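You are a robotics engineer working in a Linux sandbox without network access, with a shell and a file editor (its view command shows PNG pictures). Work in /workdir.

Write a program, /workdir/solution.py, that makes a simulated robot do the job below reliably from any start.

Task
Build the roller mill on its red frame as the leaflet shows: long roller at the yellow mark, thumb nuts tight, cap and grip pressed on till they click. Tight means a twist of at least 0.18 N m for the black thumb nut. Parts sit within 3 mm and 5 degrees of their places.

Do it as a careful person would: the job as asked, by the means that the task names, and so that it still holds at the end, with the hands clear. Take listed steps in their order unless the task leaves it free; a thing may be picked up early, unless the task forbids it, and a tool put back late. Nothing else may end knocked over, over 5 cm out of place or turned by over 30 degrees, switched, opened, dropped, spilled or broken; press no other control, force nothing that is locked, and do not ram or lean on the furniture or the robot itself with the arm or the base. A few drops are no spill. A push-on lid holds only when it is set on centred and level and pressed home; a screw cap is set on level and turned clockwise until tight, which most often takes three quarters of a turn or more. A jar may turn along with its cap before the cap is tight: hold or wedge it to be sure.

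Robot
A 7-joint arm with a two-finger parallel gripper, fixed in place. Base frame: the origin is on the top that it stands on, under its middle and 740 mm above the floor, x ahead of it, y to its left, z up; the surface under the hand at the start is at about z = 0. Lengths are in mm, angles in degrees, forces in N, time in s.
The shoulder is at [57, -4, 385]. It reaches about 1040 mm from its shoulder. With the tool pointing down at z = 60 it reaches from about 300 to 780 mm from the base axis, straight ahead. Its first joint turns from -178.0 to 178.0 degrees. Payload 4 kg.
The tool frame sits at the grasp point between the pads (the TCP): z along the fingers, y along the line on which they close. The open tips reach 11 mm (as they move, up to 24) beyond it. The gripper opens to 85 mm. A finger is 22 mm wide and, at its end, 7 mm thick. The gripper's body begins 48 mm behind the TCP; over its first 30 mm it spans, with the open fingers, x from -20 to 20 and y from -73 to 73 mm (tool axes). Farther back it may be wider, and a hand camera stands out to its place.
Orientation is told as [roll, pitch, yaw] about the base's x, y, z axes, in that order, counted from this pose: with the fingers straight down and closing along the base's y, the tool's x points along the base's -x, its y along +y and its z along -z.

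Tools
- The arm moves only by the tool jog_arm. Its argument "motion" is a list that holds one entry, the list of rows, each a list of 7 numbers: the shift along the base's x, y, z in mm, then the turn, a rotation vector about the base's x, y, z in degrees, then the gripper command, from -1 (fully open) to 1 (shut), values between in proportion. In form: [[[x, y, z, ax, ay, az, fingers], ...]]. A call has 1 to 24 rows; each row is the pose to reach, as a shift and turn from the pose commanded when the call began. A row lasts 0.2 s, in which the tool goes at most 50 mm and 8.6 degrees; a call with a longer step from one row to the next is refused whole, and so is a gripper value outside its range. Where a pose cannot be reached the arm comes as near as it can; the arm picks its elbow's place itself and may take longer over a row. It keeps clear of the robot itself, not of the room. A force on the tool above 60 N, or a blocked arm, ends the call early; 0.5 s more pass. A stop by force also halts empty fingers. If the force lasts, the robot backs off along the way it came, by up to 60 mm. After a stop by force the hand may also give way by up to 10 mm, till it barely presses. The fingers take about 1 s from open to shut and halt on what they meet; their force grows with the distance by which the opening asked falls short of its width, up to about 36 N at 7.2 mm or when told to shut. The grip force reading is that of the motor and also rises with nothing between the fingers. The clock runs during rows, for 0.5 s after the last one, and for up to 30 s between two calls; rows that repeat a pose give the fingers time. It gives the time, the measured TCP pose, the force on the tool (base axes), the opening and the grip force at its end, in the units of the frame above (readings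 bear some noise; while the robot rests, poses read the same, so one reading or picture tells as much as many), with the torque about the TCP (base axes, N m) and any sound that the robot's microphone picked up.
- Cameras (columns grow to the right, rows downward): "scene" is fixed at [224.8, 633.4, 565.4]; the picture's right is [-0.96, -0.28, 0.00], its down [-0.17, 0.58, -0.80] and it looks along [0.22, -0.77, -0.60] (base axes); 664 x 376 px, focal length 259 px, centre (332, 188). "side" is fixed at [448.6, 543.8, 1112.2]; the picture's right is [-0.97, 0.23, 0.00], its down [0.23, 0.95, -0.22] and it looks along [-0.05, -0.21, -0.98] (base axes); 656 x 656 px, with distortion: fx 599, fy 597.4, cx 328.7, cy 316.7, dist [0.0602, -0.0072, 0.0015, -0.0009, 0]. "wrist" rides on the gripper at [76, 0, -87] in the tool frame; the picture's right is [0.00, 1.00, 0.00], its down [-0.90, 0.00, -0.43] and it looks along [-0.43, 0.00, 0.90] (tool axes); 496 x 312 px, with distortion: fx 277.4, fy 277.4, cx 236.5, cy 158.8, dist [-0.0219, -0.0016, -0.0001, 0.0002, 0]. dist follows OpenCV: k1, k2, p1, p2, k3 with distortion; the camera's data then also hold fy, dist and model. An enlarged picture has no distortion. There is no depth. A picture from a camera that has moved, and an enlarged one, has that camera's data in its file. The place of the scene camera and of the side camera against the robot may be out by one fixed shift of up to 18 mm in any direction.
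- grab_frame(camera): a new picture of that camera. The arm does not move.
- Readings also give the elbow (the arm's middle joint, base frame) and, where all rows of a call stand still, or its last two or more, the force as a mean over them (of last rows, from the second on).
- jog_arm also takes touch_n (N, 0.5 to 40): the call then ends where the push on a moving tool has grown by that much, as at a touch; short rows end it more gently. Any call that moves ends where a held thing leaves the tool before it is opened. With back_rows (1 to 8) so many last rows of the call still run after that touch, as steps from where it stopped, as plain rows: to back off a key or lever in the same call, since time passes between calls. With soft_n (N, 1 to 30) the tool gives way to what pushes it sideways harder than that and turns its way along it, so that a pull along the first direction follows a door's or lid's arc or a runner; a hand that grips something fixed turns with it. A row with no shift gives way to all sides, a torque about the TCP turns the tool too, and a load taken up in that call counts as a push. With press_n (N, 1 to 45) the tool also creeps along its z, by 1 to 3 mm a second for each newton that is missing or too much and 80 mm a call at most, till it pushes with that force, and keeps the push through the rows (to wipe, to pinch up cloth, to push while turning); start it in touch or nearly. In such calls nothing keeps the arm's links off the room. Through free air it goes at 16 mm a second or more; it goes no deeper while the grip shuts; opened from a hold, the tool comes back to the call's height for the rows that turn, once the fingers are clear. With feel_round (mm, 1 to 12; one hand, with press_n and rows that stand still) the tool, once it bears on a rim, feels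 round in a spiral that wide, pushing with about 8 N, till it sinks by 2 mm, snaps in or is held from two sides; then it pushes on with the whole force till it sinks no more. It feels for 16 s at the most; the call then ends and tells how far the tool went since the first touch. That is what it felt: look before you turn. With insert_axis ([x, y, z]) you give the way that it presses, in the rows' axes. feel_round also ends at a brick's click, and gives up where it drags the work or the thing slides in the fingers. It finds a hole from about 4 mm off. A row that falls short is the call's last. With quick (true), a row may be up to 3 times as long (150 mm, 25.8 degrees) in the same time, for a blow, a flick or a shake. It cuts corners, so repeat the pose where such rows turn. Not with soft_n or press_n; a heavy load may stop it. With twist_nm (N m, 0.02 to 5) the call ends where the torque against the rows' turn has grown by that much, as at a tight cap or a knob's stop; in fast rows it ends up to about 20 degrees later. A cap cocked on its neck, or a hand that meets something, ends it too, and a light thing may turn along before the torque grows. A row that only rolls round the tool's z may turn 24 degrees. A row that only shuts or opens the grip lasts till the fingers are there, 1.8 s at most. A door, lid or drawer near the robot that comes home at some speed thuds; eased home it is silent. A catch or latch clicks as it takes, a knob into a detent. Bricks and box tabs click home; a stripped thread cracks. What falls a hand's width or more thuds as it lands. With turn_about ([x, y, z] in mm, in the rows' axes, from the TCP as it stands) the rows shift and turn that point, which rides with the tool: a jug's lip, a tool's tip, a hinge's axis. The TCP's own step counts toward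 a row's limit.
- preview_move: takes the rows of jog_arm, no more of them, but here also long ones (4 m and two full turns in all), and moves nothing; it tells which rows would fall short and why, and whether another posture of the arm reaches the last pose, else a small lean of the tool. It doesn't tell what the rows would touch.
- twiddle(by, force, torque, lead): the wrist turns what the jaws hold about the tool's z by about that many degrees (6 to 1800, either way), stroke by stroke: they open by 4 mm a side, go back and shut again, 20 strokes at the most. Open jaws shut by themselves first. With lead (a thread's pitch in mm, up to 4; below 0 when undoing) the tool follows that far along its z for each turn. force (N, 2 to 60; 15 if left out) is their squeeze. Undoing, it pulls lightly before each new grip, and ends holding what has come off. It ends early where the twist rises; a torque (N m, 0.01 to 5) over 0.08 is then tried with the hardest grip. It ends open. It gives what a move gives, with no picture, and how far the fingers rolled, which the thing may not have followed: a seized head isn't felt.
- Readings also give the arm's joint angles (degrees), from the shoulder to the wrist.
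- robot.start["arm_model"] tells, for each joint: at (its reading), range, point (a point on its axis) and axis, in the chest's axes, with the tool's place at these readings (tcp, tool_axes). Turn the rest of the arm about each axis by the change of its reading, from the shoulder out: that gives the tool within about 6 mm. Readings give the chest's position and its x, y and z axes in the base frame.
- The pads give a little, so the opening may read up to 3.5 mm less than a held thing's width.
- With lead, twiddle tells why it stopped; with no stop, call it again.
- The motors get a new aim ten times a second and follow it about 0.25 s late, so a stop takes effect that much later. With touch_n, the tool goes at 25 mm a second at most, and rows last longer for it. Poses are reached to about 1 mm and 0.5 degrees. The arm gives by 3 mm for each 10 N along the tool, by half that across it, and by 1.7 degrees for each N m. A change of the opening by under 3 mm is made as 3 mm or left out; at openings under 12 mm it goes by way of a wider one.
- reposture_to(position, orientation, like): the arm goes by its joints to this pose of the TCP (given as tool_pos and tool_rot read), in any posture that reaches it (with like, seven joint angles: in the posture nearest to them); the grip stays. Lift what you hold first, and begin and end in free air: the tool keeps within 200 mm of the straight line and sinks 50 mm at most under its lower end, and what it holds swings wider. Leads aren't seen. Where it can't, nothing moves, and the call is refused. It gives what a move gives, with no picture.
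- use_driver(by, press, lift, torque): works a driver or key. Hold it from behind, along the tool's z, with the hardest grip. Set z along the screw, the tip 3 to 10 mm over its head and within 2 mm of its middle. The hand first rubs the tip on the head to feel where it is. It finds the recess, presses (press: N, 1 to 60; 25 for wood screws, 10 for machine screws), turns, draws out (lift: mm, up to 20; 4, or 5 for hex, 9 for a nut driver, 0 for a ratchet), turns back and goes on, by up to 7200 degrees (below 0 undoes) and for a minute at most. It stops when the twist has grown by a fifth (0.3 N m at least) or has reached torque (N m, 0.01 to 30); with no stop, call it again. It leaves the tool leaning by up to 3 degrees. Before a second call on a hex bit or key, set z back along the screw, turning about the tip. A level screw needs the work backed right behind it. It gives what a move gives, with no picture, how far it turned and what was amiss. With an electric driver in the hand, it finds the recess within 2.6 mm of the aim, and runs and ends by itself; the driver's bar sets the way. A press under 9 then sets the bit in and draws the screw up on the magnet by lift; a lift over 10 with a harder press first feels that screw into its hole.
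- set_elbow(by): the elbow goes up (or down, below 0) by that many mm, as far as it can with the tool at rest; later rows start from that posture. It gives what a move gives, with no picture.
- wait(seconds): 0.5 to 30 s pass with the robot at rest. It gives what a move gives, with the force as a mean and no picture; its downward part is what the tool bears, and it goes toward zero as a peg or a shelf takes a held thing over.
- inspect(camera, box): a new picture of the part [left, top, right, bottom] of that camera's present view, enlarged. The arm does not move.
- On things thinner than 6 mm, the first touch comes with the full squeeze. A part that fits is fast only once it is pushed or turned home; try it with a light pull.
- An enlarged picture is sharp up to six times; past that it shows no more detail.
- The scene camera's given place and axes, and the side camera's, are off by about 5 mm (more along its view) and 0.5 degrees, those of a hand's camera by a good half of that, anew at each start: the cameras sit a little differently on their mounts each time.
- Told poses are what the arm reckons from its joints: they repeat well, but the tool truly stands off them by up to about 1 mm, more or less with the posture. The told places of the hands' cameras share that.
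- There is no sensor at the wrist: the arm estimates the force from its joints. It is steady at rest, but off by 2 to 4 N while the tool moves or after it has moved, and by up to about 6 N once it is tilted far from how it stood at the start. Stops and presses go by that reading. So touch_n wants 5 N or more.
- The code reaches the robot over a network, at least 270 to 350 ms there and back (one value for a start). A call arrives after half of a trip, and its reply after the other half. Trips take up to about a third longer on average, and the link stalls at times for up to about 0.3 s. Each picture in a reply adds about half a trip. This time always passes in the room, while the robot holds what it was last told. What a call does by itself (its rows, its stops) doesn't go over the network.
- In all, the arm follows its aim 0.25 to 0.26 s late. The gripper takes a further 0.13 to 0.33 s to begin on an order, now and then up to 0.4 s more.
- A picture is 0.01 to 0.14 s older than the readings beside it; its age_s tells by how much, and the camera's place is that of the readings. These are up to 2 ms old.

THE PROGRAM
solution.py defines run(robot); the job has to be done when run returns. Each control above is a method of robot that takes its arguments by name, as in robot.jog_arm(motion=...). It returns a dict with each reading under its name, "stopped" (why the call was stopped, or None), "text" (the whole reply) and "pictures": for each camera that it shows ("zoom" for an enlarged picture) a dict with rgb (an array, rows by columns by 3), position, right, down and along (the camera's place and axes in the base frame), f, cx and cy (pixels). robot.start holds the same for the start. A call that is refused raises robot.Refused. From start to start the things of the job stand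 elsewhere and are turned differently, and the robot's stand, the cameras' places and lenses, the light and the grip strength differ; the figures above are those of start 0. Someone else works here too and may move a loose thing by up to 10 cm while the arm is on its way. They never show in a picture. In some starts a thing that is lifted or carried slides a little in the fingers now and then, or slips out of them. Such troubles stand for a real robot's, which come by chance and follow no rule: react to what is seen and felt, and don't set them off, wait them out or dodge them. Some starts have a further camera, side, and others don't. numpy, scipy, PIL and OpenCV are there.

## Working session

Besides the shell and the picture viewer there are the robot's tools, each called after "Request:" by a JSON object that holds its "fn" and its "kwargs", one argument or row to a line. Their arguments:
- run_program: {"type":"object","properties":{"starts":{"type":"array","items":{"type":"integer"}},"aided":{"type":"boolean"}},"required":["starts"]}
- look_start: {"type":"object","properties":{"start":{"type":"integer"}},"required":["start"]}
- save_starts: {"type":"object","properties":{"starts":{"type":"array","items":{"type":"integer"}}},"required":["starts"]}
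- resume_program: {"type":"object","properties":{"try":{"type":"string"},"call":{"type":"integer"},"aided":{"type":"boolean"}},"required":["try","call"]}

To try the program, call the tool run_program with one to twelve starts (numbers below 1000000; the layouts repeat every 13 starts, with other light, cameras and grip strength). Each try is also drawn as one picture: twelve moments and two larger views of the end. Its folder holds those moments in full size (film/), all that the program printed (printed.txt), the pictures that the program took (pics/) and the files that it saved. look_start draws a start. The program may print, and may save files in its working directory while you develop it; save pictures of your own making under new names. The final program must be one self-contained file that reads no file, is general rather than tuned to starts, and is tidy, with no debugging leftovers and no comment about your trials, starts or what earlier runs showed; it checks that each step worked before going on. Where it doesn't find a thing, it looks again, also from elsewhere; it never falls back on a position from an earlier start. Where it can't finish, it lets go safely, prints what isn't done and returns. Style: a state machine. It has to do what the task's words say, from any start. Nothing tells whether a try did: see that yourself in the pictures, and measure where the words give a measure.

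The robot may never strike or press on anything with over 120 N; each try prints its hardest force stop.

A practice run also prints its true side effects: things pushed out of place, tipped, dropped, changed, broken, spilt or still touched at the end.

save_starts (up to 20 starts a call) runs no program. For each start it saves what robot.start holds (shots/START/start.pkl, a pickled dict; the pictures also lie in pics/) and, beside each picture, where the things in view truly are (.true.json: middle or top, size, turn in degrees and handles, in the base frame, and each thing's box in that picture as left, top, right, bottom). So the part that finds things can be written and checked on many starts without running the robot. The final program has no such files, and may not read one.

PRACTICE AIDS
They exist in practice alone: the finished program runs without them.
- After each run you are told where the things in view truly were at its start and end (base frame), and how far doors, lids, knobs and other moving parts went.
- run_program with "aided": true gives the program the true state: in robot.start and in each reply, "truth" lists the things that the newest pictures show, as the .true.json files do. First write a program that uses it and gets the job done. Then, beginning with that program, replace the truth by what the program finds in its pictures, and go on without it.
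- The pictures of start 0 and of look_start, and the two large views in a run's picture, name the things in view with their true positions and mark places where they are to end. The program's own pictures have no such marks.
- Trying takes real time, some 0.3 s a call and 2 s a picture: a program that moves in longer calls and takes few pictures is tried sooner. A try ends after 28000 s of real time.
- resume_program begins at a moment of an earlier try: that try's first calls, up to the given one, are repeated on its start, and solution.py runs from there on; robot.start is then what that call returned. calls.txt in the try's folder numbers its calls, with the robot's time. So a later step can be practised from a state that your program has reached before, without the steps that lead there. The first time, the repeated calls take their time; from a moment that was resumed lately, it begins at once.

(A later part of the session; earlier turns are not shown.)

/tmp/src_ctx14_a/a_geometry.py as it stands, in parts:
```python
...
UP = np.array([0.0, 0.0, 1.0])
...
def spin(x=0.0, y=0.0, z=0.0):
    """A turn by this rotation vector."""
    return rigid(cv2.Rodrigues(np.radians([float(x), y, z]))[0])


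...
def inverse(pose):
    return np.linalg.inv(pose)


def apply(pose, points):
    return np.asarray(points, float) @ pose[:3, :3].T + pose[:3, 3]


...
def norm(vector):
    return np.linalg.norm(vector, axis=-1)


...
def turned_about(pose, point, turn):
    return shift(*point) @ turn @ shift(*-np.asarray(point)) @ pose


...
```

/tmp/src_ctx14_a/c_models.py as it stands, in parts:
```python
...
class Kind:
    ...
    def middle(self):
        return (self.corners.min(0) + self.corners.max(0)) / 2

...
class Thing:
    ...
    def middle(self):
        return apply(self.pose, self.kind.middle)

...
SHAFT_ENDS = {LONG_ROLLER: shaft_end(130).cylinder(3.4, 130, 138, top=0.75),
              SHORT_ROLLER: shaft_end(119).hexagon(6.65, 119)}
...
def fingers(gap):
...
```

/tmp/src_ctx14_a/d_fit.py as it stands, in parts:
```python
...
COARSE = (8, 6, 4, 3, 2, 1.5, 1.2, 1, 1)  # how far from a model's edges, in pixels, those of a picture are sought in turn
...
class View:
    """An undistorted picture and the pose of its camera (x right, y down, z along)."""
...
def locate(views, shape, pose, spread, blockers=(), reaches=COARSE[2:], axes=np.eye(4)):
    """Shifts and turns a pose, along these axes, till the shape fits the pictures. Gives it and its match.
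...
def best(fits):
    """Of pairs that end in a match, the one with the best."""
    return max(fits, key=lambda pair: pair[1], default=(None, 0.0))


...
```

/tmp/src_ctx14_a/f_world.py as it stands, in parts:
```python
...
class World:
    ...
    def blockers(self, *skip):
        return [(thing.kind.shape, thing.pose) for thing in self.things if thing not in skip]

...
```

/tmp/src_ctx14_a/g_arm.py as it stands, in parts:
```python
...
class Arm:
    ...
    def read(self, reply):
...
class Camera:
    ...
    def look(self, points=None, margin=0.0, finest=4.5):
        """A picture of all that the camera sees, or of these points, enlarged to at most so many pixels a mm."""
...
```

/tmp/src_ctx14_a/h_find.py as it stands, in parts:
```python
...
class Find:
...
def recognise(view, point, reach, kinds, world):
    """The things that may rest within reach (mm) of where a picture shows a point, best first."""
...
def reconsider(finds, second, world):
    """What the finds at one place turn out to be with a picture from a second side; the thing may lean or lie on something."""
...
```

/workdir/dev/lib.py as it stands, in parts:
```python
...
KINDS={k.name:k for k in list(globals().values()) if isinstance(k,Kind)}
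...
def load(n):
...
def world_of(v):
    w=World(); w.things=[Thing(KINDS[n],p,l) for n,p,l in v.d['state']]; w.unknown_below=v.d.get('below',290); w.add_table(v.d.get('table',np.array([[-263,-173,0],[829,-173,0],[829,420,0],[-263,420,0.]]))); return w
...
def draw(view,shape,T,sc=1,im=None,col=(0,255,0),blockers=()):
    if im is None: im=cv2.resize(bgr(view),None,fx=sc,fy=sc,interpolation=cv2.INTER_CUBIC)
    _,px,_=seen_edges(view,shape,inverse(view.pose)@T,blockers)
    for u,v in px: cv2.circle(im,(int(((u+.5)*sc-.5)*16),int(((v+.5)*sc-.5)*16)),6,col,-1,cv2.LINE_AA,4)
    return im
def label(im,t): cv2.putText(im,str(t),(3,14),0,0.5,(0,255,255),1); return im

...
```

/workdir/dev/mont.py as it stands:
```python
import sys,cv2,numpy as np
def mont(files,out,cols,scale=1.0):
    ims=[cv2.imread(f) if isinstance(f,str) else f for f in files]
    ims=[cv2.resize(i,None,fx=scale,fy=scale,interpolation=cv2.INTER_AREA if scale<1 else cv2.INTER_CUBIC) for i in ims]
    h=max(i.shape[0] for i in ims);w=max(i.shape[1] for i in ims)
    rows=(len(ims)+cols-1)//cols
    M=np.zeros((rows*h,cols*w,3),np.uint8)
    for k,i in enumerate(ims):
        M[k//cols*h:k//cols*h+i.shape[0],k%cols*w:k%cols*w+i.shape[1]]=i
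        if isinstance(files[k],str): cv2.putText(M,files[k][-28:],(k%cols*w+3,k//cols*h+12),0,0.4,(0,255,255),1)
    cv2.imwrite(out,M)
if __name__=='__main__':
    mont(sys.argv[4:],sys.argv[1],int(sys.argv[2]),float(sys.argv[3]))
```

View /workdir/view/a.png

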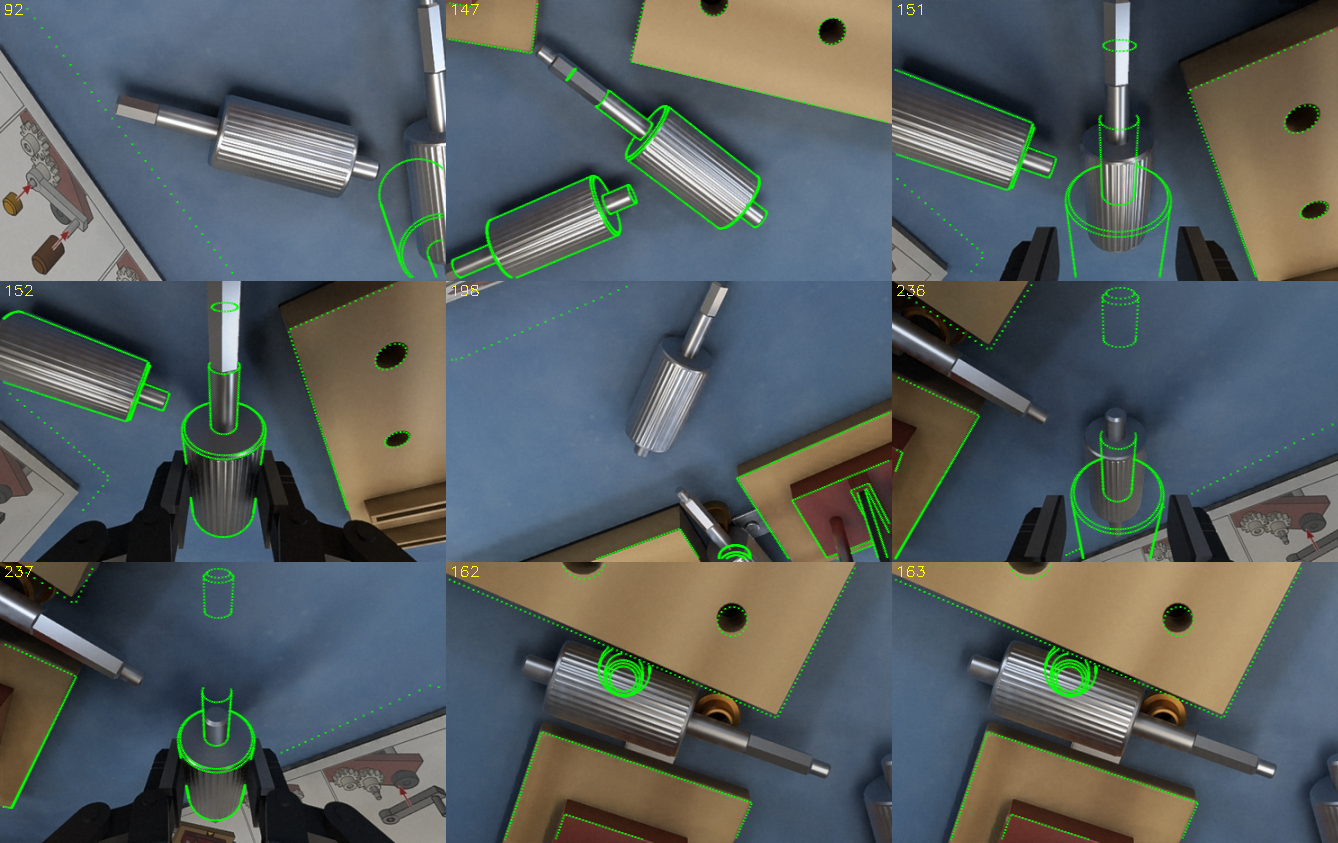

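```bash
cd /workdir && cat src/b_shape.py src/d_fit.py; cat dev/lib.py; grep -n "shaft_end\|SHAFT_ENDS" src/*
```

```text
# ---------------------------------------------------------------- shapes


class Shape:
    """A model made of upright cylinders and blocks, with the edges that a picture shows of it."""

    def __init__(self, step=1.0):
        self.step = step
        self.cylinders, self.blocks, self.flanks = [], [], []
        self.points, self.tangents = np.zeros((0, 3)), np.zeros((0, 3))

    def trace(self, points, tangents):
        self.points = np.vstack([self.points, points])
        self.tangents = np.vstack([self.tangents, np.broadcast_to(tangents, points.shape)])
        return self

    def line(self, a, b):
        a, b = np.array(a, float), np.array(b, float)
        count = max(2, int(norm(b - a) / self.step + 0.37))
        return self.trace(a + np.outer((np.arange(count) + 0.5) / count, b - a), unit(b - a))

    def outline(self, corners, z):
        for a, b in zip(corners, np.roll(corners, 1, axis=0)):
            self.line((*a, z), (*b, z))
        return self

    def rectangle(self, x0, x1, y0, y1, z):
        return self.outline([(x0, y0), (x1, y0), (x1, y1), (x0, y1)], z)

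    def hexagon(self, flats, z, down_to=None):
        """A hexagon with a corner on the x axis."""
        corners = [heading(60 * k)[:2] * flats / np.sqrt(3) for k in range(6)]
        for corner in corners if down_to is not None else ():
            self.line((*corner, z), (*corner, down_to))
        return self.outline(corners, z)

    def ring(self, radius, z, x=0.0, y=0.0):
        count = max(20, int(2 * np.pi * radius / self.step))
        radial = np.array([heading(a) for a in np.arange(count) * 360 / count])
        return self.trace(radial * radius + (x, y, z), np.cross(UP, radial))

    def core(self, radius, z0, z1, x=0.0, y=0.0):
        self.cylinders.append((x, y, radius, z0, z1))
        return self

    def cylinder(self, radius, z0, z1, x=0.0, y=0.0, top=0.0, foot=0.0):
        """A cylinder whose ends may be bevelled."""
        self.flanks.append((x, y, radius, z0 + foot, z1 - top))
        self.core(radius, z0 + foot, z1 - top, x, y)
        self.ring(radius, z0 + foot, x, y).ring(radius, z1 - top, x, y)
        if top:
            self.core(radius - top, z1 - top, z1, x, y).ring(radius - top, z1, x, y)
        if foot:
            self.core(radius - foot, z0, z0 + foot, x, y).ring(radius - foot, z0, x, y)
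        return self

    def solid(self, x0, x1, y0, y1, z0, z1):
        self.blocks.append(np.sort([(x0, y0, z0), (x1, y1, z1)], axis=0))
        return self

    def block(self, x0, x1, y0, y1, z0, z1):
        for x, y in product((x0, x1), (y0, y1)):
            self.line((x, y, z0), (x, y, z1))
        return self.solid(x0, x1, y0, y1, z0, z1).rectangle(x0, x1, y0, y1, z0).rectangle(x0, x1, y0, y1, z1)

    def edges(self, eye):
        """Points and directions of the edges that are seen from this place."""
        points, tangents = [self.points], [self.tangents]
        for x, y, radius, z0, z1 in self.flanks:
            away = eye[:2] - (x, y)
            if norm(away) > 1.2 * radius:
                heights = steps(z0, z1, self.step)[1:-1]
                for side in (-1, 1):
                    rim = heading(bearing(away) + side * np.degrees(np.arccos(radius / norm(away))))
                    points.append(rim * radius + (x, y, 0) + np.outer(heights, UP))
                    tangents.append(np.tile(UP, (len(heights), 1)))
        points, tangents = np.vstack(points), np.vstack(tangents)
        seen = ~self.hides(points, eye) & (abs(np.sum(unit(eye - points) * tangents, axis=1)) < 0.97)
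        return points[seen], tangents[seen]

    def hides(self, points, eye, grow=-0.08):
        """Whether the shape lies between each point and the eye."""
        ray = eye - points
        ray[ray == 0] = 1e-9
        hidden = np.zeros(len(points), bool)
        for low, high in self.blocks:
            a, b = (low - grow - points) / ray, (high + grow - points) / ray
            hidden |= np.maximum(np.minimum(a, b).max(1), 0) < np.minimum(np.maximum(a, b).min(1), 1)
        square = np.sum(ray[:, :2] ** 2, axis=1)
        for x, y, radius, z0, z1 in self.cylinders:
            off = points[:, :2] - (x, y)
            nearest = -np.sum(off * ray[:, :2], axis=1) / square
            half = np.sqrt(np.maximum(nearest ** 2 - (np.sum(off ** 2, axis=1) - (radius + grow) ** 2) / square, 0))
            a, b = (z0 - grow - points[:, 2]) / ray[:, 2], (z1 + grow - points[:, 2]) / ray[:, 2]
            enter = np.maximum(np.maximum(nearest - half, np.minimum(a, b)), 0)
            hidden |= enter < np.minimum(np.minimum(nearest + half, np.maximum(a, b)), 1)
        return hidden

    def distance(self, points):
        """How far each point lies outside the shape."""
        columns = np.ascontiguousarray(points.T)
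        gaps = [abs(columns - (low + high)[:, None] / 2) - (high - low)[:, None] / 2 for low, high in self.blocks]
        gaps += [np.array([np.hypot(columns[0] - x, columns[1] - y) - radius, abs(columns[2] - (z0 + z1) / 2) - (z1 - z0) / 2])
                 for x, y, radius, z0, z1 in self.cylinders]
        return np.min([np.sqrt(np.sum(np.maximum(gap, 0) ** 2, axis=0)) + np.minimum(gap.max(0), 0) for gap in gaps], axis=0)

    @cached_property
    def hulls(self):
        """For each solid, points that span it."""
        circle = np.array([heading(a) for a in range(0, 360, 20)])
        return [np.array(list(product(*box.T))) for box in self.blocks] + [
            np.vstack([circle * radius + (x, y, z0), circle * radius + (x, y, z1)])
            for x, y, radius, z0, z1 in self.cylinders]

    @cached_property
    def ball(self):
        """The middle and the radius of a ball round the shape."""
        corners = np.vstack(self.hulls)
        middle = (corners.min(0) + corners.max(0)) / 2
        return middle, norm(corners - middle).max() + 1

    @cached_property
    def skin(self):
        """Points all over the surface."""
        step, patches = max(3.0, 2 * self.step), []
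        for (low, high), face in product(self.blocks, range(3)):
            axes = [(low[k], high[k]) if k == face else steps(low[k], high[k], step) for k in range(3)]
            patches.append(np.stack(np.meshgrid(*axes), -1).reshape(-1, 3))
        for x, y, radius, z0, z1 in self.cylinders:
            circle = np.array([heading(a) for a in steps(0, 360, min(30, np.degrees(step / radius)))])
            patches += [circle * radius + (x, y, z) for z in steps(z0, z1, step)]
            patches += [circle * r + (x, y, z) for r in steps(0, radius, 2 * step)[1:-1] for z in (z0, z1)]
        points = np.vstack(patches)
        return points[self.distance(points) > -0.5]


# ---------------------------------------------------------------- pictures and edge fitting

COARSE = (8, 6, 4, 3, 2, 1.5, 1.2, 1, 1)  # how far from a model's edges, in pixels, those of a picture are sought in turn
WEAK_MATCH, GOOD_MATCH, CLEAR_MATCH = 0.28, 0.4, 0.5  # shares of a model's edges that the pictures show
TABLE_BLUE = 0.4


class View:
    """An undistorted picture and the pose of its camera (x right, y down, z along)."""

    def __init__(self, picture, told=None, correction=np.eye(4), cast=0.0):
        axes = np.array([picture["right"], picture["down"], picture["along"]]).T
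        self.told = rigid(Rotation.from_matrix(axes).as_matrix(), picture["position"]) if told is None else told
        self.correct(correction)
        self.rgb = np.asarray(picture["rgb"], np.float32) * np.exp(np.float32([cast, 0, -cast]) / 2)
        self.focal, self.centre = picture["f"], np.array([picture["cx"], picture["cy"]]) - 0.5
        self.size = np.array(self.rgb.shape[1::-1])
        self.hand = []  # the fingers, where they are in the picture
        self.fields = {}

    def correct(self, correction):
        self.pose = self.told @ correction
        self.eye = self.pose[:3, 3]
        vars(self).pop("ground", None)

    def two_tone(self, mask):
        """The same view with a mask in place of its picture."""
        view = copy(self)
        view.rgb, view.fields = np.dstack([mask * np.float32(100) + 50] * 3), {}
        return view

    def pixels(self, in_camera):
        return in_camera[:, :2] / np.maximum(in_camera[:, 2:], 1.0) * self.focal + self.centre

    def project(self, points):
        return self.pixels(apply(inverse(self.pose), np.atleast_2d(points)))

    def covers(self, pixels, border=3):
        return np.all((pixels > border) & (pixels < self.size - 1 - border), axis=-1)

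    def on_level(self, pixels, z):
        """The points at this height that pixels show."""
        rays = (np.asarray(pixels) - self.centre) / self.focal @ self.pose[:3, :2].T + self.pose[:3, 2]
        return self.eye + rays * (z - self.eye[2]) / np.minimum(rays[..., 2:], -0.02)

    @cached_property
    def ground(self):
        """For each pixel, the point that it would show of a bare table."""
        return self.on_level(np.dstack(np.meshgrid(*map(np.arange, self.size))), 0.0)

    @cached_property
    def blueness(self):
        """About TABLE_BLUE on the table, 0 on grey things, below -0.3 on warm ones."""
        smooth = cv2.GaussianBlur(self.rgb, (0, 0), 0.9) + 10
        return np.log(smooth[..., 2] / smooth[..., 0])

    def covered(self, blockers, grow):
        """The pixels in which these things stand before the table."""
        ground = self.ground[::2, ::2]
        coarse = hidden(blockers, ground.reshape(-1, 3), self.eye, grow).reshape(ground.shape[:2])
        return coarse.repeat(2, 0).repeat(2, 1)[:self.size[1], :self.size[0]]

    def field(self, blur):
        """The colour structure tensor (xx, yy, xy), in units of the picture's grain."""
        if blur not in self.fields:
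            smooth = cv2.GaussianBlur(np.sqrt(self.rgb + 6), (0, 0), blur)
            gx, gy = cv2.Scharr(smooth, -1, 1, 0) / 32, cv2.Scharr(smooth, -1, 0, 1) / 32
            tensor = np.dstack([(gx * gx).sum(2), (gy * gy).sum(2), (gx * gy).sum(2)])
            grain = 6 * np.median(tensor[..., 0] + tensor[..., 1]) + (0.08 / blur) ** 2
            self.fields[blur] = (tensor / grain).astype(np.float32)
        return self.fields[blur]


def colour_cast(picture):
    """How much too blue a camera's pictures are, judging by the table, which is the bluest wide area near it."""
    view = View(picture)
    near = view.blueness[norm(view.ground - view.eye) < 900]
    return float(np.clip(1.1 * (np.median(near[near > np.percentile(near, 92) - 0.15]) - TABLE_BLUE), -0.3, 0.3))


def sample(image, pixels):
    pixels = np.atleast_3d(pixels.astype(np.float32)) if pixels.ndim == 3 else pixels.astype(np.float32)[:, None]
    return cv2.remap(image, pixels, None, cv2.INTER_LINEAR, borderMode=cv2.BORDER_CONSTANT)


def hidden(blockers, points, eye, grow=0.4):
    """Whether any of the (shape, pose) pairs lies between each point and the eye."""
    covered = np.zeros(len(points), bool)
    for shape, pose in blockers:
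        local, own_eye = apply(inverse(pose), points), apply(inverse(pose), eye)
        middle, radius = shape.ball
        rays = unit(local - own_eye)
        near = ~covered & (norm(np.cross(rays, middle - own_eye)) < radius + grow)
        if near.any():
            covered[near] = shape.hides(local[near], own_eye, grow)
    return covered


def seen_edges(view, shape, in_camera, blockers=()):
    """The shape's unhidden edge points, their pixels and their normals in the picture."""
    points, tangents = shape.edges(inverse(in_camera)[:3, 3])
    pixels = view.pixels(apply(in_camera, points))
    along = unit(view.pixels(apply(in_camera, points + 0.2 * tangents)) - pixels)
    free = view.covers(pixels)
    free[free] = ~hidden([*blockers, *view.hand], apply(view.pose @ in_camera, points[free]), view.eye)
    return points[free], pixels[free], along[free, ::-1] * (1, -1)


def edge_offsets(view, pixels, normals, reach):
    """How far along each normal the likeliest edge lies, and how clear it is (0 to 1)."""
    offsets = np.arange(-np.ceil(2 * reach) - 1, np.ceil(2 * reach) + 1.5, 1.0)
    tensor = sample(view.field(1.0), pixels[:, None] + offsets[:, None] * normals[:, None])
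    nx, ny = normals[:, :1], normals[:, 1:]
    across = np.maximum(tensor[..., 0] * nx * nx + tensor[..., 1] * ny * ny + 2 * tensor[..., 2] * nx * ny, 0)
    total = tensor[..., 0] + tensor[..., 1]
    strength = np.sqrt(across)
    before, here, after = strength[:, :-2], strength[:, 1:-1], strength[:, 2:]
    clear = (across / (total + 1) * (across / (total + 1e-6)) ** 3)[:, 1:-1] * ((here >= before) & (here > after))
    place = offsets[1:-1] + np.clip(0.5 * (before - after) / np.minimum(before - 2 * here + after, -1e-6), -0.5, 0.5)
    best = np.argmax(clear * (here + 1e-6) ** 0.25 * np.exp(-0.5 * (place / reach) ** 2), axis=1)
    rows = np.arange(len(pixels))
    return place[rows, best], clear[rows, best]


def agreement(offsets, clear):
    """How well each point of a model's edges lies on an edge of the picture, from 0 to 1."""
    return clear * np.exp(-0.5 * (offsets / 1.2) ** 2)


def evenness(view, shape, pose, blockers):
    """The match of those of a shape's edges that run the worst way, as a share of the match of all."""
    _, pixels, normals = seen_edges(view, shape, inverse(view.pose) @ pose, blockers)
    if len(pixels) < 8:
        return 0.0
    agreed = agreement(*edge_offsets(view, pixels, normals, 1))
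    weights = (normals @ np.array([heading(a)[:2] for a in range(0, 180, 20)]).T) ** 6 + 1e-6
    return (agreed @ weights / weights.sum(0)).min() / max(agreed.mean(), 0.01)


def adjust(terms, spread, reaches=COARSE[2:]):
    """Finds the parameters that lay models on their edges.

    A term is (view, shape, function from the parameters to the shape's pose in the camera, blockers);
    spread tells how far each parameter may lie from zero. Gives the parameters and each term's match.
    """
    spread = np.asarray(spread, float)
    values, matches = np.zeros(len(spread)), []
    for reach in reaches:
        normal, right, matches = np.diag(spread ** -2.0), -values * spread ** -2.0, []
        for view, shape, place, blockers in terms:
            points, pixels, normals = seen_edges(view, shape, place(values), blockers)
            if len(points) < 8:
                matches.append(0.0)
                continue
            offsets, clear = edge_offsets(view, pixels, normals, reach)
            slopes = np.array([np.sum((view.pixels(apply(place(values + 0.01 * e), points)) - pixels) * normals, 1) / 0.01
                               for e in np.eye(len(spread))]).T
            weights = clear / (1 + (offsets / (0.7 * reach)) ** 2) ** 2 * min(1, 150 / len(points)) / reach ** 2
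            normal += slopes.T @ (slopes * weights[:, None])
            right += slopes.T @ (offsets * weights)
            matches.append(float(agreement(offsets, clear).mean()))
        values = values + np.linalg.solve(normal, right)
    return values, matches


def locate(views, shape, pose, spread, blockers=(), reaches=COARSE[2:], axes=np.eye(4)):
    """Shifts and turns a pose, along these axes, till the shape fits the pictures. Gives it and its match.

    A spread of nine values also lets the later pictures be shifted against the first.
    """
    pivot = rigid(axes[:3, :3], apply(pose, shape.ball[0]))
    from_pivot = inverse(pivot) @ pose

    def placer(view):
        to_view, later = inverse(view.pose) @ pivot, view is not views[0]
        return lambda values: to_view @ shift(*values[6:] * later) @ nudge(values[:6]) @ from_pivot

    values, matches = adjust([(view, shape, placer(view), blockers) for view in views], np.maximum(spread, 1e-3), reaches)
    return pivot @ nudge(values[:6]) @ from_pivot, float(np.mean(matches))


def best(fits):
    """Of pairs that end in a match, the one with the best."""
    return max(fits, key=lambda pair: pair[1], default=(None, 0.0))


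def slide(view, shape, pose, reach, blockers=(), blur=1.6):
    """Slides the shape on its level by up to reach (mm) to where it fits best. Gives the score and the pose."""
    points, pixels, normals = seen_edges(view, shape, inverse(view.pose) @ pose, blockers)
    if len(pixels) < 12:
        return 0.0, pose
    every = max(1, len(pixels) // 160)
    pixels, normals = pixels[::every], normals[::every]
    stride = max(1, int(blur))
    span = int(min(reach * view.focal / norm(pose[:3, 3] - view.eye), 250) / stride) + 1
    tensor = view.field(blur)[::stride, ::stride]
    total = tensor[..., 0] + tensor[..., 1] + 2
    cosine, sine = (np.pad(part / total, span + 1) for part in (tensor[..., 0] - tensor[..., 1], 2 * tensor[..., 2]))
    score = np.zeros((2 * span + 1, 2 * span + 1), np.float32)
    for (u, v), (nx, ny) in zip(np.rint(pixels / stride).astype(int) + 1, normals.astype(np.float32)):
        window = np.s_[v:v + 2 * span + 1, u:u + 2 * span + 1]
        score += (nx * nx - ny * ny) * cosine[window] + 2 * nx * ny * sine[window]
    v, u = np.unravel_index(np.argmax(score), score.shape)
    middle = apply(pose, points.mean(0))
    moved = view.on_level(view.project(middle)[0] + (np.array([u, v]) - span) * stride, middle[2])
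    return float(score[v, u] / len(pixels)), shift(*(moved - middle)) @ pose


def locate_near(view, shape, pose, spread, blockers):
    """Locates a shape; where it does not fit well, also from where it slides to within a few millimetres."""
    fits = [locate([view], shape, pose, spread, blockers, COARSE[1:])]
    if fits[0][1] < CLEAR_MATCH:
        fits.append(locate([view], shape, slide(view, shape, pose, 4, blockers, 2.0)[1], spread, blockers, COARSE[1:]))
    return best(fits)


def triangulate(views, shape, pose, reaches, blockers):
    """Shifts a pose to where the rays meet on which two pictures show the shape. Gives the score and the pose."""
    slid = [slide(view, shape, pose, reach, blockers, 2.0) for view, reach in zip(views, reaches)]
    rays = [unit(apply(there, shape.ball[0]) - view.eye) for view, (_, there) in zip(views, slid)]
    across = [np.eye(3) - np.outer(ray, ray) for ray in rays]
    middle = np.linalg.lstsq(sum(across), sum(each @ view.eye for each, view in zip(across, views)), rcond=None)[0]
    return sum(score for score, _ in slid), shift(*middle - apply(pose, shape.ball[0])) @ pose


import os,sys,glob,pickle
os.environ.setdefault('OMP_NUM_THREADS','1')
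sys.path.insert(0,'/workdir/dev')
from mont import mont
_fs=sorted(glob.glob('/workdir/src/[a-z]_*.py'))
import dataclasses
for _f in _fs[:1]+['/workdir/dev/debug.py']+_fs[1:]: exec(compile(open(_f).read(),_f,'exec'))
def note(*a):
    if os.environ.get('V'): print(*[round(float(x),2) if isinstance(x,(float,np.floating)) else x for x in a])
def keep(*a): pass
KINDS={k.name:k for k in list(globals().values()) if isinstance(k,Kind)}
def rundir(n): return sorted(glob.glob(f"/workdir/runs/{int(str(n).split(chr(95))[0]):03d}_start{str(n).split(chr(95))[1] if chr(95) in str(n) else chr(42)}"))[0]
def load(n):
    out=[]
    with open(rundir(n)+'/views.pkl','rb') as f:
        while True:
            try: d=pickle.load(f)
            except EOFError: break
            t=d['told']
            pic=dict(rgb=cv2.imdecode(d['png'],1),right=t[:3,0],down=t[:3,1],along=t[:3,2],position=t[:3,3],f=d['f'],cx=d['c'][0]+.5,cy=d['c'][1]+.5)
            if not out: cast=colour_cast(pic) if int(str(n).split('_')[0])<39 and not os.environ.get('NOCAST') else 0
            v=View(pic,None,inverse(t)@d['pose'],cast)
            v.hand=[(fingers(round(d['gap'],1)),d['hand'])]; v.d=d; v.number=len(out); out.append(v)
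    return out
def world_of(v):
    w=World(); w.things=[Thing(KINDS[n],p,l) for n,p,l in v.d['state']]; w.unknown_below=v.d.get('below',290); w.add_table(v.d.get('table',np.array([[-263,-173,0],[829,-173,0],[829,420,0],[-263,420,0.]]))); return w
def bgr(v): return np.clip(v.rgb,0,255).astype(np.uint8)[...,::-1].copy()
def draw(view,shape,T,sc=1,im=None,col=(0,255,0),blockers=()):
    if im is None: im=cv2.resize(bgr(view),None,fx=sc,fy=sc,interpolation=cv2.INTER_CUBIC)
    _,px,_=seen_edges(view,shape,inverse(view.pose)@T,blockers)
    for u,v in px: cv2.circle(im,(int(((u+.5)*sc-.5)*16),int(((v+.5)*sc-.5)*16)),6,col,-1,cv2.LINE_AA,4)
    return im
def label(im,t): cv2.putText(im,str(t),(3,14),0,0.5,(0,255,255),1); return im

class FakeRobot:
    class Refused(Exception): pass
    def __init__(s,start): s.start=start
def fake(v,start=0):
    rb=FakeRobot(pickle.load(open(f'/workdir/shots/{start}/start.pkl','rb'))); w=world_of(v); arm=Arm(rb,w); cam=Camera(rb,arm)
    arm.pose=arm.aim=v.d['hand']; arm.gap=v.d['gap']; arm.joints=v.d.get('joints',postures(arm.pose[None],0)[0][0]); cam.correction=inverse(v.told)@v.pose
    return rb,w,arm,cam
src/c_models.py:105:def shaft_end(hexagon_top):
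src/c_models.py:159:SHAFT_ENDS = {LONG_ROLLER: shaft_end(130).cylinder(3.4, 130, 138, top=0.75),
src/c_models.py:160:              SHORT_ROLLER: shaft_end(119).hexagon(6.65, 119)}
src/h_find.py:215:        if thing.kind in SHAFT_ENDS and thing.tilt < 10:
src/h_find.py:216:            ends = {kind: self.shaft_end(Thing(kind, thing.pose), (1, 1, 0.5, 0, 0, 6))[1] for kind in SHAFT_ENDS}
src/h_find.py:262:    def shaft_end(self, roller, spread):
src/h_find.py:264:        shape = SHAFT_ENDS[roller.kind]
src/k_mill.py:108:        elif carrier.kind in SHAFT_ENDS:
src/k_mill.py:109:            pose, match = self.finder.shaft_end(carrier, (1, 1, 0, 0, 0, 6))
src/k_mill.py:131:            starts = [slide(view, shape, thing.pose, 4, blockers, 2.0)[1]] + [thing.pose @ tilt for tilt in TILTS if thing.kind in SHAFT_ENDS]
```

```bash
cd /workdir && grep -H "second look.* roller" runs/0[234]*/log.txt | awk '{for(i=1;i<=NF;i++) if($i=="score" && $(i+1)>0.3) print}' | grep -v "tilt 0\.\|tilt [0-9]\.[0-9]" | cut -c6-150 | sed 's/log.txt://' | awk '{k=$1; sub(/\[.*/,"",k); c[k]++; if(c[k]<=4) print}' | head -60; grep -H "^\[[0-9]*\] found .* roller .*\] [89][0-9]\." runs/0[234]*/log.txt | cut -c6-120| head -40
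```

```text
031_start16/[932]   second look 116 117 long roller [784.65 164.71  16.2 ] tilt 90.0 score 0.56 from 0.54
031_start16/[968]   second look 122 123 long roller [449.55 403.76  16.27] tilt 90.0 score 0.47 from 0.4
031_start22/[332]   second look 36 39 short roller [521.35  33.86  16.27] tilt 90.0 score 0.55 from 0.53
031_start22/[547]   second look 84 85 short roller [519.59  33.    16.3 ] tilt 90.0 score 0.47 from 0.4
031_start22/[596]   second look 87 88 short roller [519.79  32.85  16.3 ] tilt 90.0 score 0.48 from 0.39
031_start22/[678]   second look 90 91 short roller [519.78  33.16  16.29] tilt 90.0 score 0.48 from 0.39
032_start45/[333]   second look 22 32 short roller [588.56  91.13  16.17] tilt 90.0 score 0.49 from 0.32
032_start46/[887]   second look 123 124 short roller [443.85 108.62  16.25] tilt 90.0 score 0.4 from 0.5
032_start46/[979]   second look 147 149 short roller [444.01 108.4   16.37] tilt 90.0 score 0.54 from 0.49
032_start46/[1032]   second look 155 156 short roller [459.27 121.2   16.26] tilt 90.0 score 0.37 from 0.31
032_start46/[1050]   second look 158 161 short roller [459.64 120.51  16.32] tilt 90.0 score 0.48 from 0.39
032_start48/[318]   second look 22 32 short roller [518.67  34.25  16.26] tilt 90.0 score 0.45 from 0.43
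033_start54/[419]   second look 96 97 short roller [313.39  88.02  16.34] tilt 90.0 score 0.46 from 0.4
037_start58/[202]   second look 36 41 short roller [587.86  91.75  16.22] tilt 90.0 score 0.65 from 0.39
037_start59/[606]   second look 118 120 short roller [576.35 431.17  16.21] tilt 90.0 score 0.31 from 0.38
037_start59/[651]   second look 126 129 short roller [431.73 110.56  16.36] tilt 90.0 score 0.58 from 0.79
037_start60/[521]   second look 116 117 long roller [363.88 394.14  16.15] tilt 90.0 score 0.6 from 0.6
037_start61/[119]   second look 18 32 short roller [518.86  33.1   16.25] tilt 90.0 score 0.59 from 0.62
037_start61/[408]   second look 86 87 short roller [566.43  87.04  16.3 ] tilt 90.0 score 0.46 from 0.49
037_start63/[3161]   second look 497 498 long roller [506.99 226.53  26.42] tilt 81.66 score 0.32 from 0.35
037_start63/[3264]   second look 512 514 long roller [506.71 226.65  27.18] tilt 77.04 score 0.38 from 0.21
037_start63/[3662]   second look 612 613 long roller [508.21 230.73  16.19] tilt 90.0 score 0.32 from 0.4
037_start63/[4123]   second look 722 723 long roller [507.71 224.45  16.17] tilt 90.0 score 0.32 from 0.37
038_start66/[621]   second look 87 88 short roller [446.6   25.54  16.14] tilt 90.0 score 0.47 from 0.33
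038_start66/[880]   second look 137 138 short roller [502.27  81.03  16.3 ] tilt 90.0 score 0.55 from 0.53
038_start66/[930]   second look 146 147 short roller [609.7  147.83  21.8 ] tilt 80.94 score 0.36 from 0.32
038_start66/[943]   second look 149 151 short roller [610.2  148.69  25.39] tilt 78.08 score 0.44 from 0.28
038_start71/[265]   second look 22 32 short roller [588.52  91.24  16.18] tilt 90.0 score 0.45 from 0.38
038_start71/[649]   second look 82 94 short roller [595.37 121.29  16.37] tilt 90.0 score 0.42 from 0.23
038_start71/[664]   second look 78 95 short roller [595.48 121.29  16.4 ] tilt 90.0 score 0.43 from 0.22
038_start74/[309]   second look 18 36 short roller [516.82  33.15  16.18] tilt 90.0 score 0.52 from 0.52
042_start84/[580]   second look 22 31 short roller [588.29  91.84  16.22] tilt 90.0 score 0.36 from 0.4
042_start87/[680]   second look 22 35 short roller [520.16  32.63  16.3 ] tilt 90.0 score 0.61 from 0.57
045_start100/[304]   second look 22 34 short roller [518.63  33.53  16.22] tilt 90.0 score 0.54 from 0.51
045_start97/[293]   second look 22 32 short roller [587.25  91.23  16.19] tilt 90.0 score 0.48 from 0.43
045_start97/[479]   second look 55 57 short roller [587.13  91.18  16.34] tilt 90.0 score 0.48 from 0.23
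045_start98/[735]   second look 88 90 long roller [563.16 188.96  15.73] tilt 91.03 score 0.38 from 0.47
045_start98/[744]   second look 89 91 long roller [562.88 188.77  15.66] tilt 90.48 score 0.41 from 0.46
045_start98/[754]   second look 87 92 long roller [500.22 118.89  16.37] tilt 90.0 score 0.48 from 0.45
045_start98/[1049]   second look 146 147 short roller [571.1  184.44  16.34] tilt 90.0 score 0.59 from 0.55
020_start8/log.txt:[177] found long roller [822.41  22.15  16.32] 90.0
028_start19/log.txt:[147] found short roller [588.4   91.01  16.27] 90.0
029_start20/log.txt:[241] found short roller [471.68 169.62  16.27] 90.0
029_start20/log.txt:[437] found short roller [596.83 151.41  16.27] 90.0
029_start20/log.txt:[535] found short roller [589.63  97.42  16.22] 90.0
029_start22/log.txt:[49] found short roller [519.75  33.43  16.23] 90.0
031_start16/log.txt:[932] found long roller [784.65 164.71  16.2 ] 90.0
031_start16/log.txt:[968] found long roller [449.55 403.76  16.27] 90.0
031_start22/log.txt:[332] found short roller [521.35  33.86  16.27] 90.0
031_start22/log.txt:[547] found short roller [519.59  33.    16.3 ] 90.0
031_start22/log.txt:[596] found short roller [519.79  32.85  16.3 ] 90.0
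031_start22/log.txt:[678] found short roller [519.78  33.16  16.29] 90.0
032_start45/log.txt:[589] found short roller [588.56  91.13  16.17] 90.0 0.49 
032_start46/log.txt:[979] found short roller [444.01 108.4   16.37] 90.0 0.54 
032_start46/log.txt:[1128] found short roller [459.64 120.51  16.32] 90.0 0.48 
032_start46/log.txt:[1196] found short roller [493.91 153.38  16.28] 90.0 0.53 
032_start48/log.txt:[656] found short roller [518.67  34.25  16.26] 90.0 0.45 
033_start54/log.txt:[497] found short roller [313.39  88.02  16.34] 90.0 0.46 
037_start58/log.txt:[202] found short roller [587.86  91.75  16.22] 90.0 0.65 
037_start59/log.txt:[651] found short roller [431.73 110.56  16.36] 90.0 0.58 
037_start60/log.txt:[521] found long roller [363.88 394.14  16.15] 90.0 0.6 
037_start61/log.txt:[119] found short roller [518.86  33.1   16.25] 90.0 0.59 
037_start61/log.txt:[490] found short roller [566.43  87.04  16.3 ] 90.0 0.46 
038_start66/log.txt:[812] found short roller [446.6   25.54  16.14] 90.0 0.47 
038_start66/log.txt:[880] found short roller [502.27  81.03  16.3 ] 90.0 0.55 
038_start71/log.txt:[664] found short roller [588.52  91.24  16.18] 90.0 0.45 
038_start74/log.txt:[309] found short roller [516.82  33.15  16.18] 90.0 0.52 
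042_start84/log.txt:[1688] found short roller [588.29  91.84  16.22] 90.0 0.36 
042_start87/log.txt:[680] found short roller [520.16  32.63  16.3 ] 90.0 0.61 
045_start100/log.txt:[304] found short roller [518.63  33.53  16.22] 90.0 0.54 
045_start97/log.txt:[649] found short roller [587.13  91.18  16.34] 90.0 0.48 
045_start98/log.txt:[981] found long roller [500.22 118.89  16.37] 90.0 0.48 
045_start98/log.txt:[1049] found short roller [571.1  184.44  16.34] 90.0 0.59 
045_start98/log.txt:[1616] found long roller [526.47 158.46  16.23] 90.0 0.49 
```

```bash
cd /workdir && cat > /tmp/r1.py <<'E'
exec(open('dev/lib.py').read())
import re,subprocess
lines=subprocess.run('grep -H "second look.* roller" runs/03[2-9]*/log.txt runs/04*/log.txt',shell=True,capture_output=True,text=True).stdout.splitlines()
cases=[]
for l in lines:
    m=re.match(r'runs/0(\d+)_start(\d+)/log.txt:\[\d+\]\s+second look (\d+) (\d+) (\w+ roller) \[(.*?)\] tilt (\S+) score (\S+)',l)
    if m and 75<float(m[7])<105 and float(m[8])>0.22: cases.append((f'{m[1]}_{m[2]}',int(m[3]),int(m[4]),m[5],np.array(m[6].split(),float),float(m[7]),float(m[8])))
print(len(cases))
out=[];last=None
for run,a,b,name,mid,tilt,score in cases:
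    if run!=last: V=load(run); last=run
    v=V[b]; w=world_of(v); k=KINDS[name]
    f=recognise(v,mid,8,[k],w)
    f=[x for x in f if x.thing.tilt>45]
    if not f: continue
    try: r=reconsider([Find(x.thing,0,V[a]) for x in f[:2]],v,w)
    except Exception as e: print(run,e); continue
    for x in (v,V[a]): x.fields={}; vars(x).pop('ground',None)
    out.append((run,b,name,r.thing.pose,r.score,v,[(t.kind.name,t.pose,t.loose) for t in w.things]))
    print(run,b,name,r.thing.middle.round(),round(r.score,2),score,flush=True)
pickle.dump([(run,b,name,pose,score,v.d) for run,b,name,pose,score,v,_ in out],open('/tmp/rollers.pkl','wb'))
E
timeout 570 python /tmp/r1.py | tail -70
```

```text
54
32_45 32 short roller [589.  91.  16.] 0.49 0.49
32_46 124 short roller [444. 109.  16.] 0.65 0.4
32_46 149 short roller [444. 108.  16.] 0.7 0.54
32_46 156 short roller [459. 121.  16.] 0.5 0.37
32_46 161 short roller [460. 126.  16.] 0.24 0.48
32_46 187 short roller [525. 159.  16.] 0.33 0.24
32_46 193 short roller [494. 160.  16.] 0.25 0.53
32_48 32 short roller [519.  34.  16.] 0.58 0.45
32_48 47 short roller [517.  93.  16.] 0.16 0.3
33_54 97 short roller [313.  88.  16.] 0.43 0.46
37_58 41 short roller [588.  92.  16.] 0.65 0.65
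37_59 120 short roller [578. 460.  17.] 0.15 0.31
37_59 121 short roller [611. 465.  16.] 0.05 0.3
37_59 122 short roller [580. 467.  16.] 0.27 0.28
37_59 129 short roller [432. 111.  16.] 0.58 0.58
37_60 117 long roller [364. 394.  16.] 0.6 0.6
37_61 32 short roller [519.  33.  16.] 0.59 0.59
37_61 87 short roller [566.  87.  16.] 0.47 0.46
37_63 498 long roller [507. 228.  29.] 0.22 0.32
37_63 514 long roller [507. 227.  28.] 0.3 0.38
37_63 583 long roller [552. 161.  16.] 0.29 0.24
37_63 613 long roller [506. 226.  28.] 0.42 0.32
37_63 631 long roller [501. 219.  16.] 0.06 0.25
37_63 636 long roller [508. 223.  17.] 0.22 0.29
37_63 649 long roller [459. 213.  48.] 0.01 0.28
37_63 723 long roller [508. 225.  16.] 0.34 0.32
37_63 727 long roller [557. 232.  16.] 0.19 0.27
37_63 766 long roller [506. 225.  26.] 0.28 0.24
37_63 827 long roller [507. 227.  27.] 0.34 0.32
37_63 839 long roller [507. 227.  27.] 0.36 0.37
37_63 875 long roller [506. 226.  28.] 0.36 0.35
38_66 88 short roller [447.  26.  16.] 0.47 0.47
38_66 138 short roller [502.  81.  16.] 0.55 0.55
38_66 147 short roller [610. 148.  23.] 0.38 0.36
38_66 151 short roller [610. 149.  25.] 0.48 0.44
38_71 32 short roller [588.  91.  16.] 0.42 0.45
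38_71 94 short roller [595. 121.  16.] 0.46 0.42
38_71 95 short roller [595. 121.  16.] 0.46 0.43
38_74 36 short roller [517.  33.  16.] 0.52 0.52
42_84 31 short roller [588.  92.  16.] 0.35 0.36
42_87 35 short roller [520.  33.  16.] 0.61 0.61
45_100 34 short roller [519.  34.  16.] 0.54 0.54
45_97 32 short roller [587.  91.  16.] 0.48 0.48
45_97 57 short roller [586.  91.  16.] 0.44 0.48
45_98 90 long roller [538. 153.  16.] 0.22 0.38
45_98 91 long roller [538. 153.  16.] 0.22 0.41
45_98 92 long roller [500. 119.  16.] 0.48 0.48
45_98 147 short roller [571. 184.  16.] 0.59 0.59
45_98 161 long roller [487. 127.  16.] 0.4 0.4
45_98 162 long roller [528. 266.  21.] 0.45 0.46
45_98 163 long roller [528. 266.  22.] 0.46 0.46
45_98 164 long roller [519. 266.  16.] 0.0 0.39
45_98 170 long roller [526. 159.  16.] 0.53 0.33
45_98 198 long roller [526. 158.  16.] 0.49 0.49
```

```bash
cd /workdir && cat > /tmp/r2.py <<'E'
exec(open('dev/lib.py').read())
C=pickle.load(open('/tmp/rollers.pkl','rb'))
def mk(d):
    t=d['told']
    pic=dict(rgb=cv2.imdecode(d['png'],1),right=t[:3,0],down=t[:3,1],along=t[:3,2],position=t[:3,3],f=d['f'],cx=d['c'][0]+.5,cy=d['c'][1]+.5)
    v=View(pic,None,inverse(t)@d['pose'],0); v.hand=[(fingers(round(d['gap'],1)),d['hand'])]; v.d=d
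    return v
ims=[]
for run,b,name,pose,score,d in C:
    v=mk(d); w=world_of(v); bl=w.blockers()
    poses=[pose,turned_about(pose,apply(pose,UP*44),spin(*180*pose[:3,1]))]
    res=[]
    for kind,p in product(SHAFT_ENDS,poses):
        sh=SHAFT_ENDS[kind]
        q,m=best(locate([v],sh,p@spin(z=yaw),(1,1,1,0,0,6),bl,COARSE[3:],p) for yaw in range(-30,30,10))
        res.append((m,kind,p,q))
    m,kind,p,q=max(res,key=lambda r:r[0])
    print(run,b,name[:5],round(score,2),'L',[round(r[0],2) for r in res[:2]],'S',[round(r[0],2) for r in res[2:]],'->',kind.name[:5],'flip' if p is not pose else '','  px/mm',round(v.focal/norm(v.eye-pose[:3,3]),1))
    ims.append(label(draw(v,SHAFT_ENDS[kind],q,0.55),f'{run} {b} {kind.name[:5]} {m:.2f}'))
cv2.imwrite('view/a.png',mont(ims[:28],5)); cv2.imwrite('view/b.png',mont(ims[28:],5))
E
cat dev/mont.py | head -20; timeout 570 python /tmp/r2.py
```

```text
import sys,cv2,numpy as np
def mont(files,out,cols,scale=1.0):
    ims=[cv2.imread(f) if isinstance(f,str) else f for f in files]
    ims=[cv2.resize(i,None,fx=scale,fy=scale,interpolation=cv2.INTER_AREA if scale<1 else cv2.INTER_CUBIC) for i in ims]
    h=max(i.shape[0] for i in ims);w=max(i.shape[1] for i in ims)
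    rows=(len(ims)+cols-1)//cols
    M=np.zeros((rows*h,cols*w,3),np.uint8)
    for k,i in enumerate(ims):
        M[k//cols*h:k//cols*h+i.shape[0],k%cols*w:k%cols*w+i.shape[1]]=i
        if isinstance(files[k],str): cv2.putText(M,files[k][-28:],(k%cols*w+3,k//cols*h+12),0,0.4,(0,255,255),1)
    cv2.imwrite(out,M)
if __name__=='__main__':
    mont(sys.argv[4:],sys.argv[1],int(sys.argv[2]),float(sys.argv[3]))
32_45 32 short 0.49 L [0.34, 0.0] S [0.6, 0.04] -> short    px/mm 1.7
32_46 124 short 0.65 L [0.26, 0.05] S [0.54, 0.04] -> short    px/mm 1.8
32_46 149 short 0.7 L [0.83, 0.03] S [0.77, 0.04] -> long     px/mm 2.8
32_46 156 short 0.5 L [0.39, 0.02] S [0.81, 0.03] -> short    px/mm 2.7
32_46 161 short 0.24 L [0.3, 0.02] S [0.32, 0.03] -> short    px/mm 2.8
32_46 187 short 0.33 L [0.03, 0.22] S [0.03, 0.45] -> short flip   px/mm 1.8
32_46 193 short 0.25 L [0.21, 0.06] S [0.51, 0.06] -> short    px/mm 2.8
32_48 32 short 0.58 L [0.37, 0.17] S [0.74, 0.28] -> short    px/mm 1.8
32_48 47 short 0.16 L [0.67, 0.0] S [0.61, 0.0] -> long     px/mm 2.0
33_54 97 short 0.43 L [0.29, 0.05] S [0.69, 0.05] -> short    px/mm 2.4
37_58 41 short 0.65 L [0.35, 0.0] S [0.57, 0.04] -> short    px/mm 1.9
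37_59 120 short 0.15 L [0.0, 0.0] S [0.0, 0.0] -> long     px/mm 1.7
37_59 121 short 0.05 L [0.0, 0.0] S [0.0, 0.0] -> short    px/mm 1.7
37_59 122 short 0.27 L [0.0, 0.02] S [0.0, 0.02] -> long  flip   px/mm 1.8
37_59 129 short 0.58 L [0.4, 0.01] S [0.74, 0.02] -> short    px/mm 2.6
37_60 117 long  0.6 L [0.73, 0.04] S [0.72, 0.04] -> long     px/mm 1.7
37_61 32 short 0.59 L [0.35, 0.2] S [0.75, 0.29] -> short    px/mm 1.8
37_61 87 short 0.47 L [0.34, 0.11] S [0.73, 0.06] -> short    px/mm 2.4
37_63 498 long  0.22 L [0.42, 0.0] S [0.42, 0.0] -> short    px/mm 2.0
37_63 514 long  0.3 L [0.68, 0.0] S [0.56, 0.0] -> long     px/mm 2.3
37_63 583 long  0.29 L [0.04, 0.04] S [0.03, 0.04] -> long  flip   px/mm 2.1
37_63 613 long  0.42 L [0.57, 0.0] S [0.42, 0.0] -> long     px/mm 1.8
37_63 631 long  0.06 L [0.05, 0.03] S [0.06, 0.04] -> short    px/mm 1.5
37_63 636 long  0.22 L [0.29, 0.0] S [0.28, 0.0] -> long     px/mm 2.3
37_63 649 long  0.01 L [0.03, 0.02] S [0.02, 0.03] -> long     px/mm 1.8
37_63 723 long  0.34 L [0.0, 0.0] S [0.0, 0.0] -> long     px/mm 1.7
37_63 727 long  0.19 L [0.0, 0.35] S [0.0, 0.36] -> short flip   px/mm 2.5
37_63 766 long  0.28 L [0.54, 0.0] S [0.64, 0.0] -> short    px/mm 1.8
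37_63 827 long  0.34 L [0.54, 0.0] S [0.48, 0.0] -> long     px/mm 1.7
37_63 839 long  0.36 L [0.71, 0.0] S [0.57, 0.0] -> long     px/mm 2.3
37_63 875 long  0.36 L [0.59, 0.0] S [0.53, 0.0] -> long     px/mm 1.5
38_66 88 short 0.47 L [0.52, 0.02] S [0.73, 0.02] -> short    px/mm 1.8
38_66 138 short 0.55 L [0.32, 0.03] S [0.7, 0.04] -> short    px/mm 2.0
38_66 147 short 0.38 L [0.27, 0.02] S [0.55, 0.03] -> short    px/mm 1.8
38_66 151 short 0.48 L [0.68, 0.02] S [0.6, 0.02] -> long     px/mm 1.7
38_71 32 short 0.42 L [0.34, 0.01] S [0.6, 0.06] -> short    px/mm 1.7
38_71 94 short 0.46 L [0.02, 0.0] S [0.16, 0.0] -> short    px/mm 2.7
38_71 95 short 0.46 L [0.03, 0.78] S [0.19, 0.74] -> long  flip   px/mm 2.5
38_74 36 short 0.52 L [0.37, 0.2] S [0.72, 0.3] -> short    px/mm 1.8
42_84 31 short 0.35 L [0.32, 0.02] S [0.53, 0.05] -> short    px/mm 1.7
42_87 35 short 0.61 L [0.35, 0.19] S [0.72, 0.26] -> short    px/mm 1.8
45_100 34 short 0.54 L [0.35, 0.31] S [0.73, 0.46] -> short    px/mm 1.8
45_97 32 short 0.48 L [0.36, 0.01] S [0.59, 0.07] -> short    px/mm 1.7
45_97 57 short 0.44 L [0.32, 0.02] S [0.52, 0.16] -> short    px/mm 2.1
45_98 90 long  0.22 L [0.14, 0.35] S [0.28, 0.32] -> long  flip   px/mm 1.6
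45_98 91 long  0.22 L [0.14, 0.51] S [0.21, 0.51] -> long  flip   px/mm 1.6
45_98 92 long  0.48 L [0.38, 0.0] S [0.76, 0.0] -> short    px/mm 2.5
45_98 147 short 0.59 L [0.68, 0.02] S [0.54, 0.02] -> long     px/mm 2.2
45_98 161 long  0.4 L [0.3, 0.03] S [0.69, 0.03] -> short    px/mm 2.4
45_98 162 long  0.45 L [0.75, 0.04] S [0.7, 0.04] -> long     px/mm 2.6
45_98 163 long  0.46 L [0.75, 0.05] S [0.71, 0.04] -> long     px/mm 2.6
45_98 164 long  0.0 L [0.41, 0.03] S [0.32, 0.03] -> long     px/mm 2.6
45_98 170 long  0.53 L [0.03, 0.51] S [0.02, 0.61] -> short flip   px/mm 2.0
45_98 198 long  0.49 L [0.03, 0.88] S [0.06, 0.78] -> long  flip   px/mm 2.0Traceback (most recent call last):
  File "/tmp/r2.py", line 20, in <module>
    cv2.imwrite('view/a.png',mont(ims[:28],5)); cv2.imwrite('view/b.png',mont(ims[28:],5))
                             ~~~~^^^^^^^^^^^^
TypeError: mont() missing 1 required positional argument: 'cols'
```

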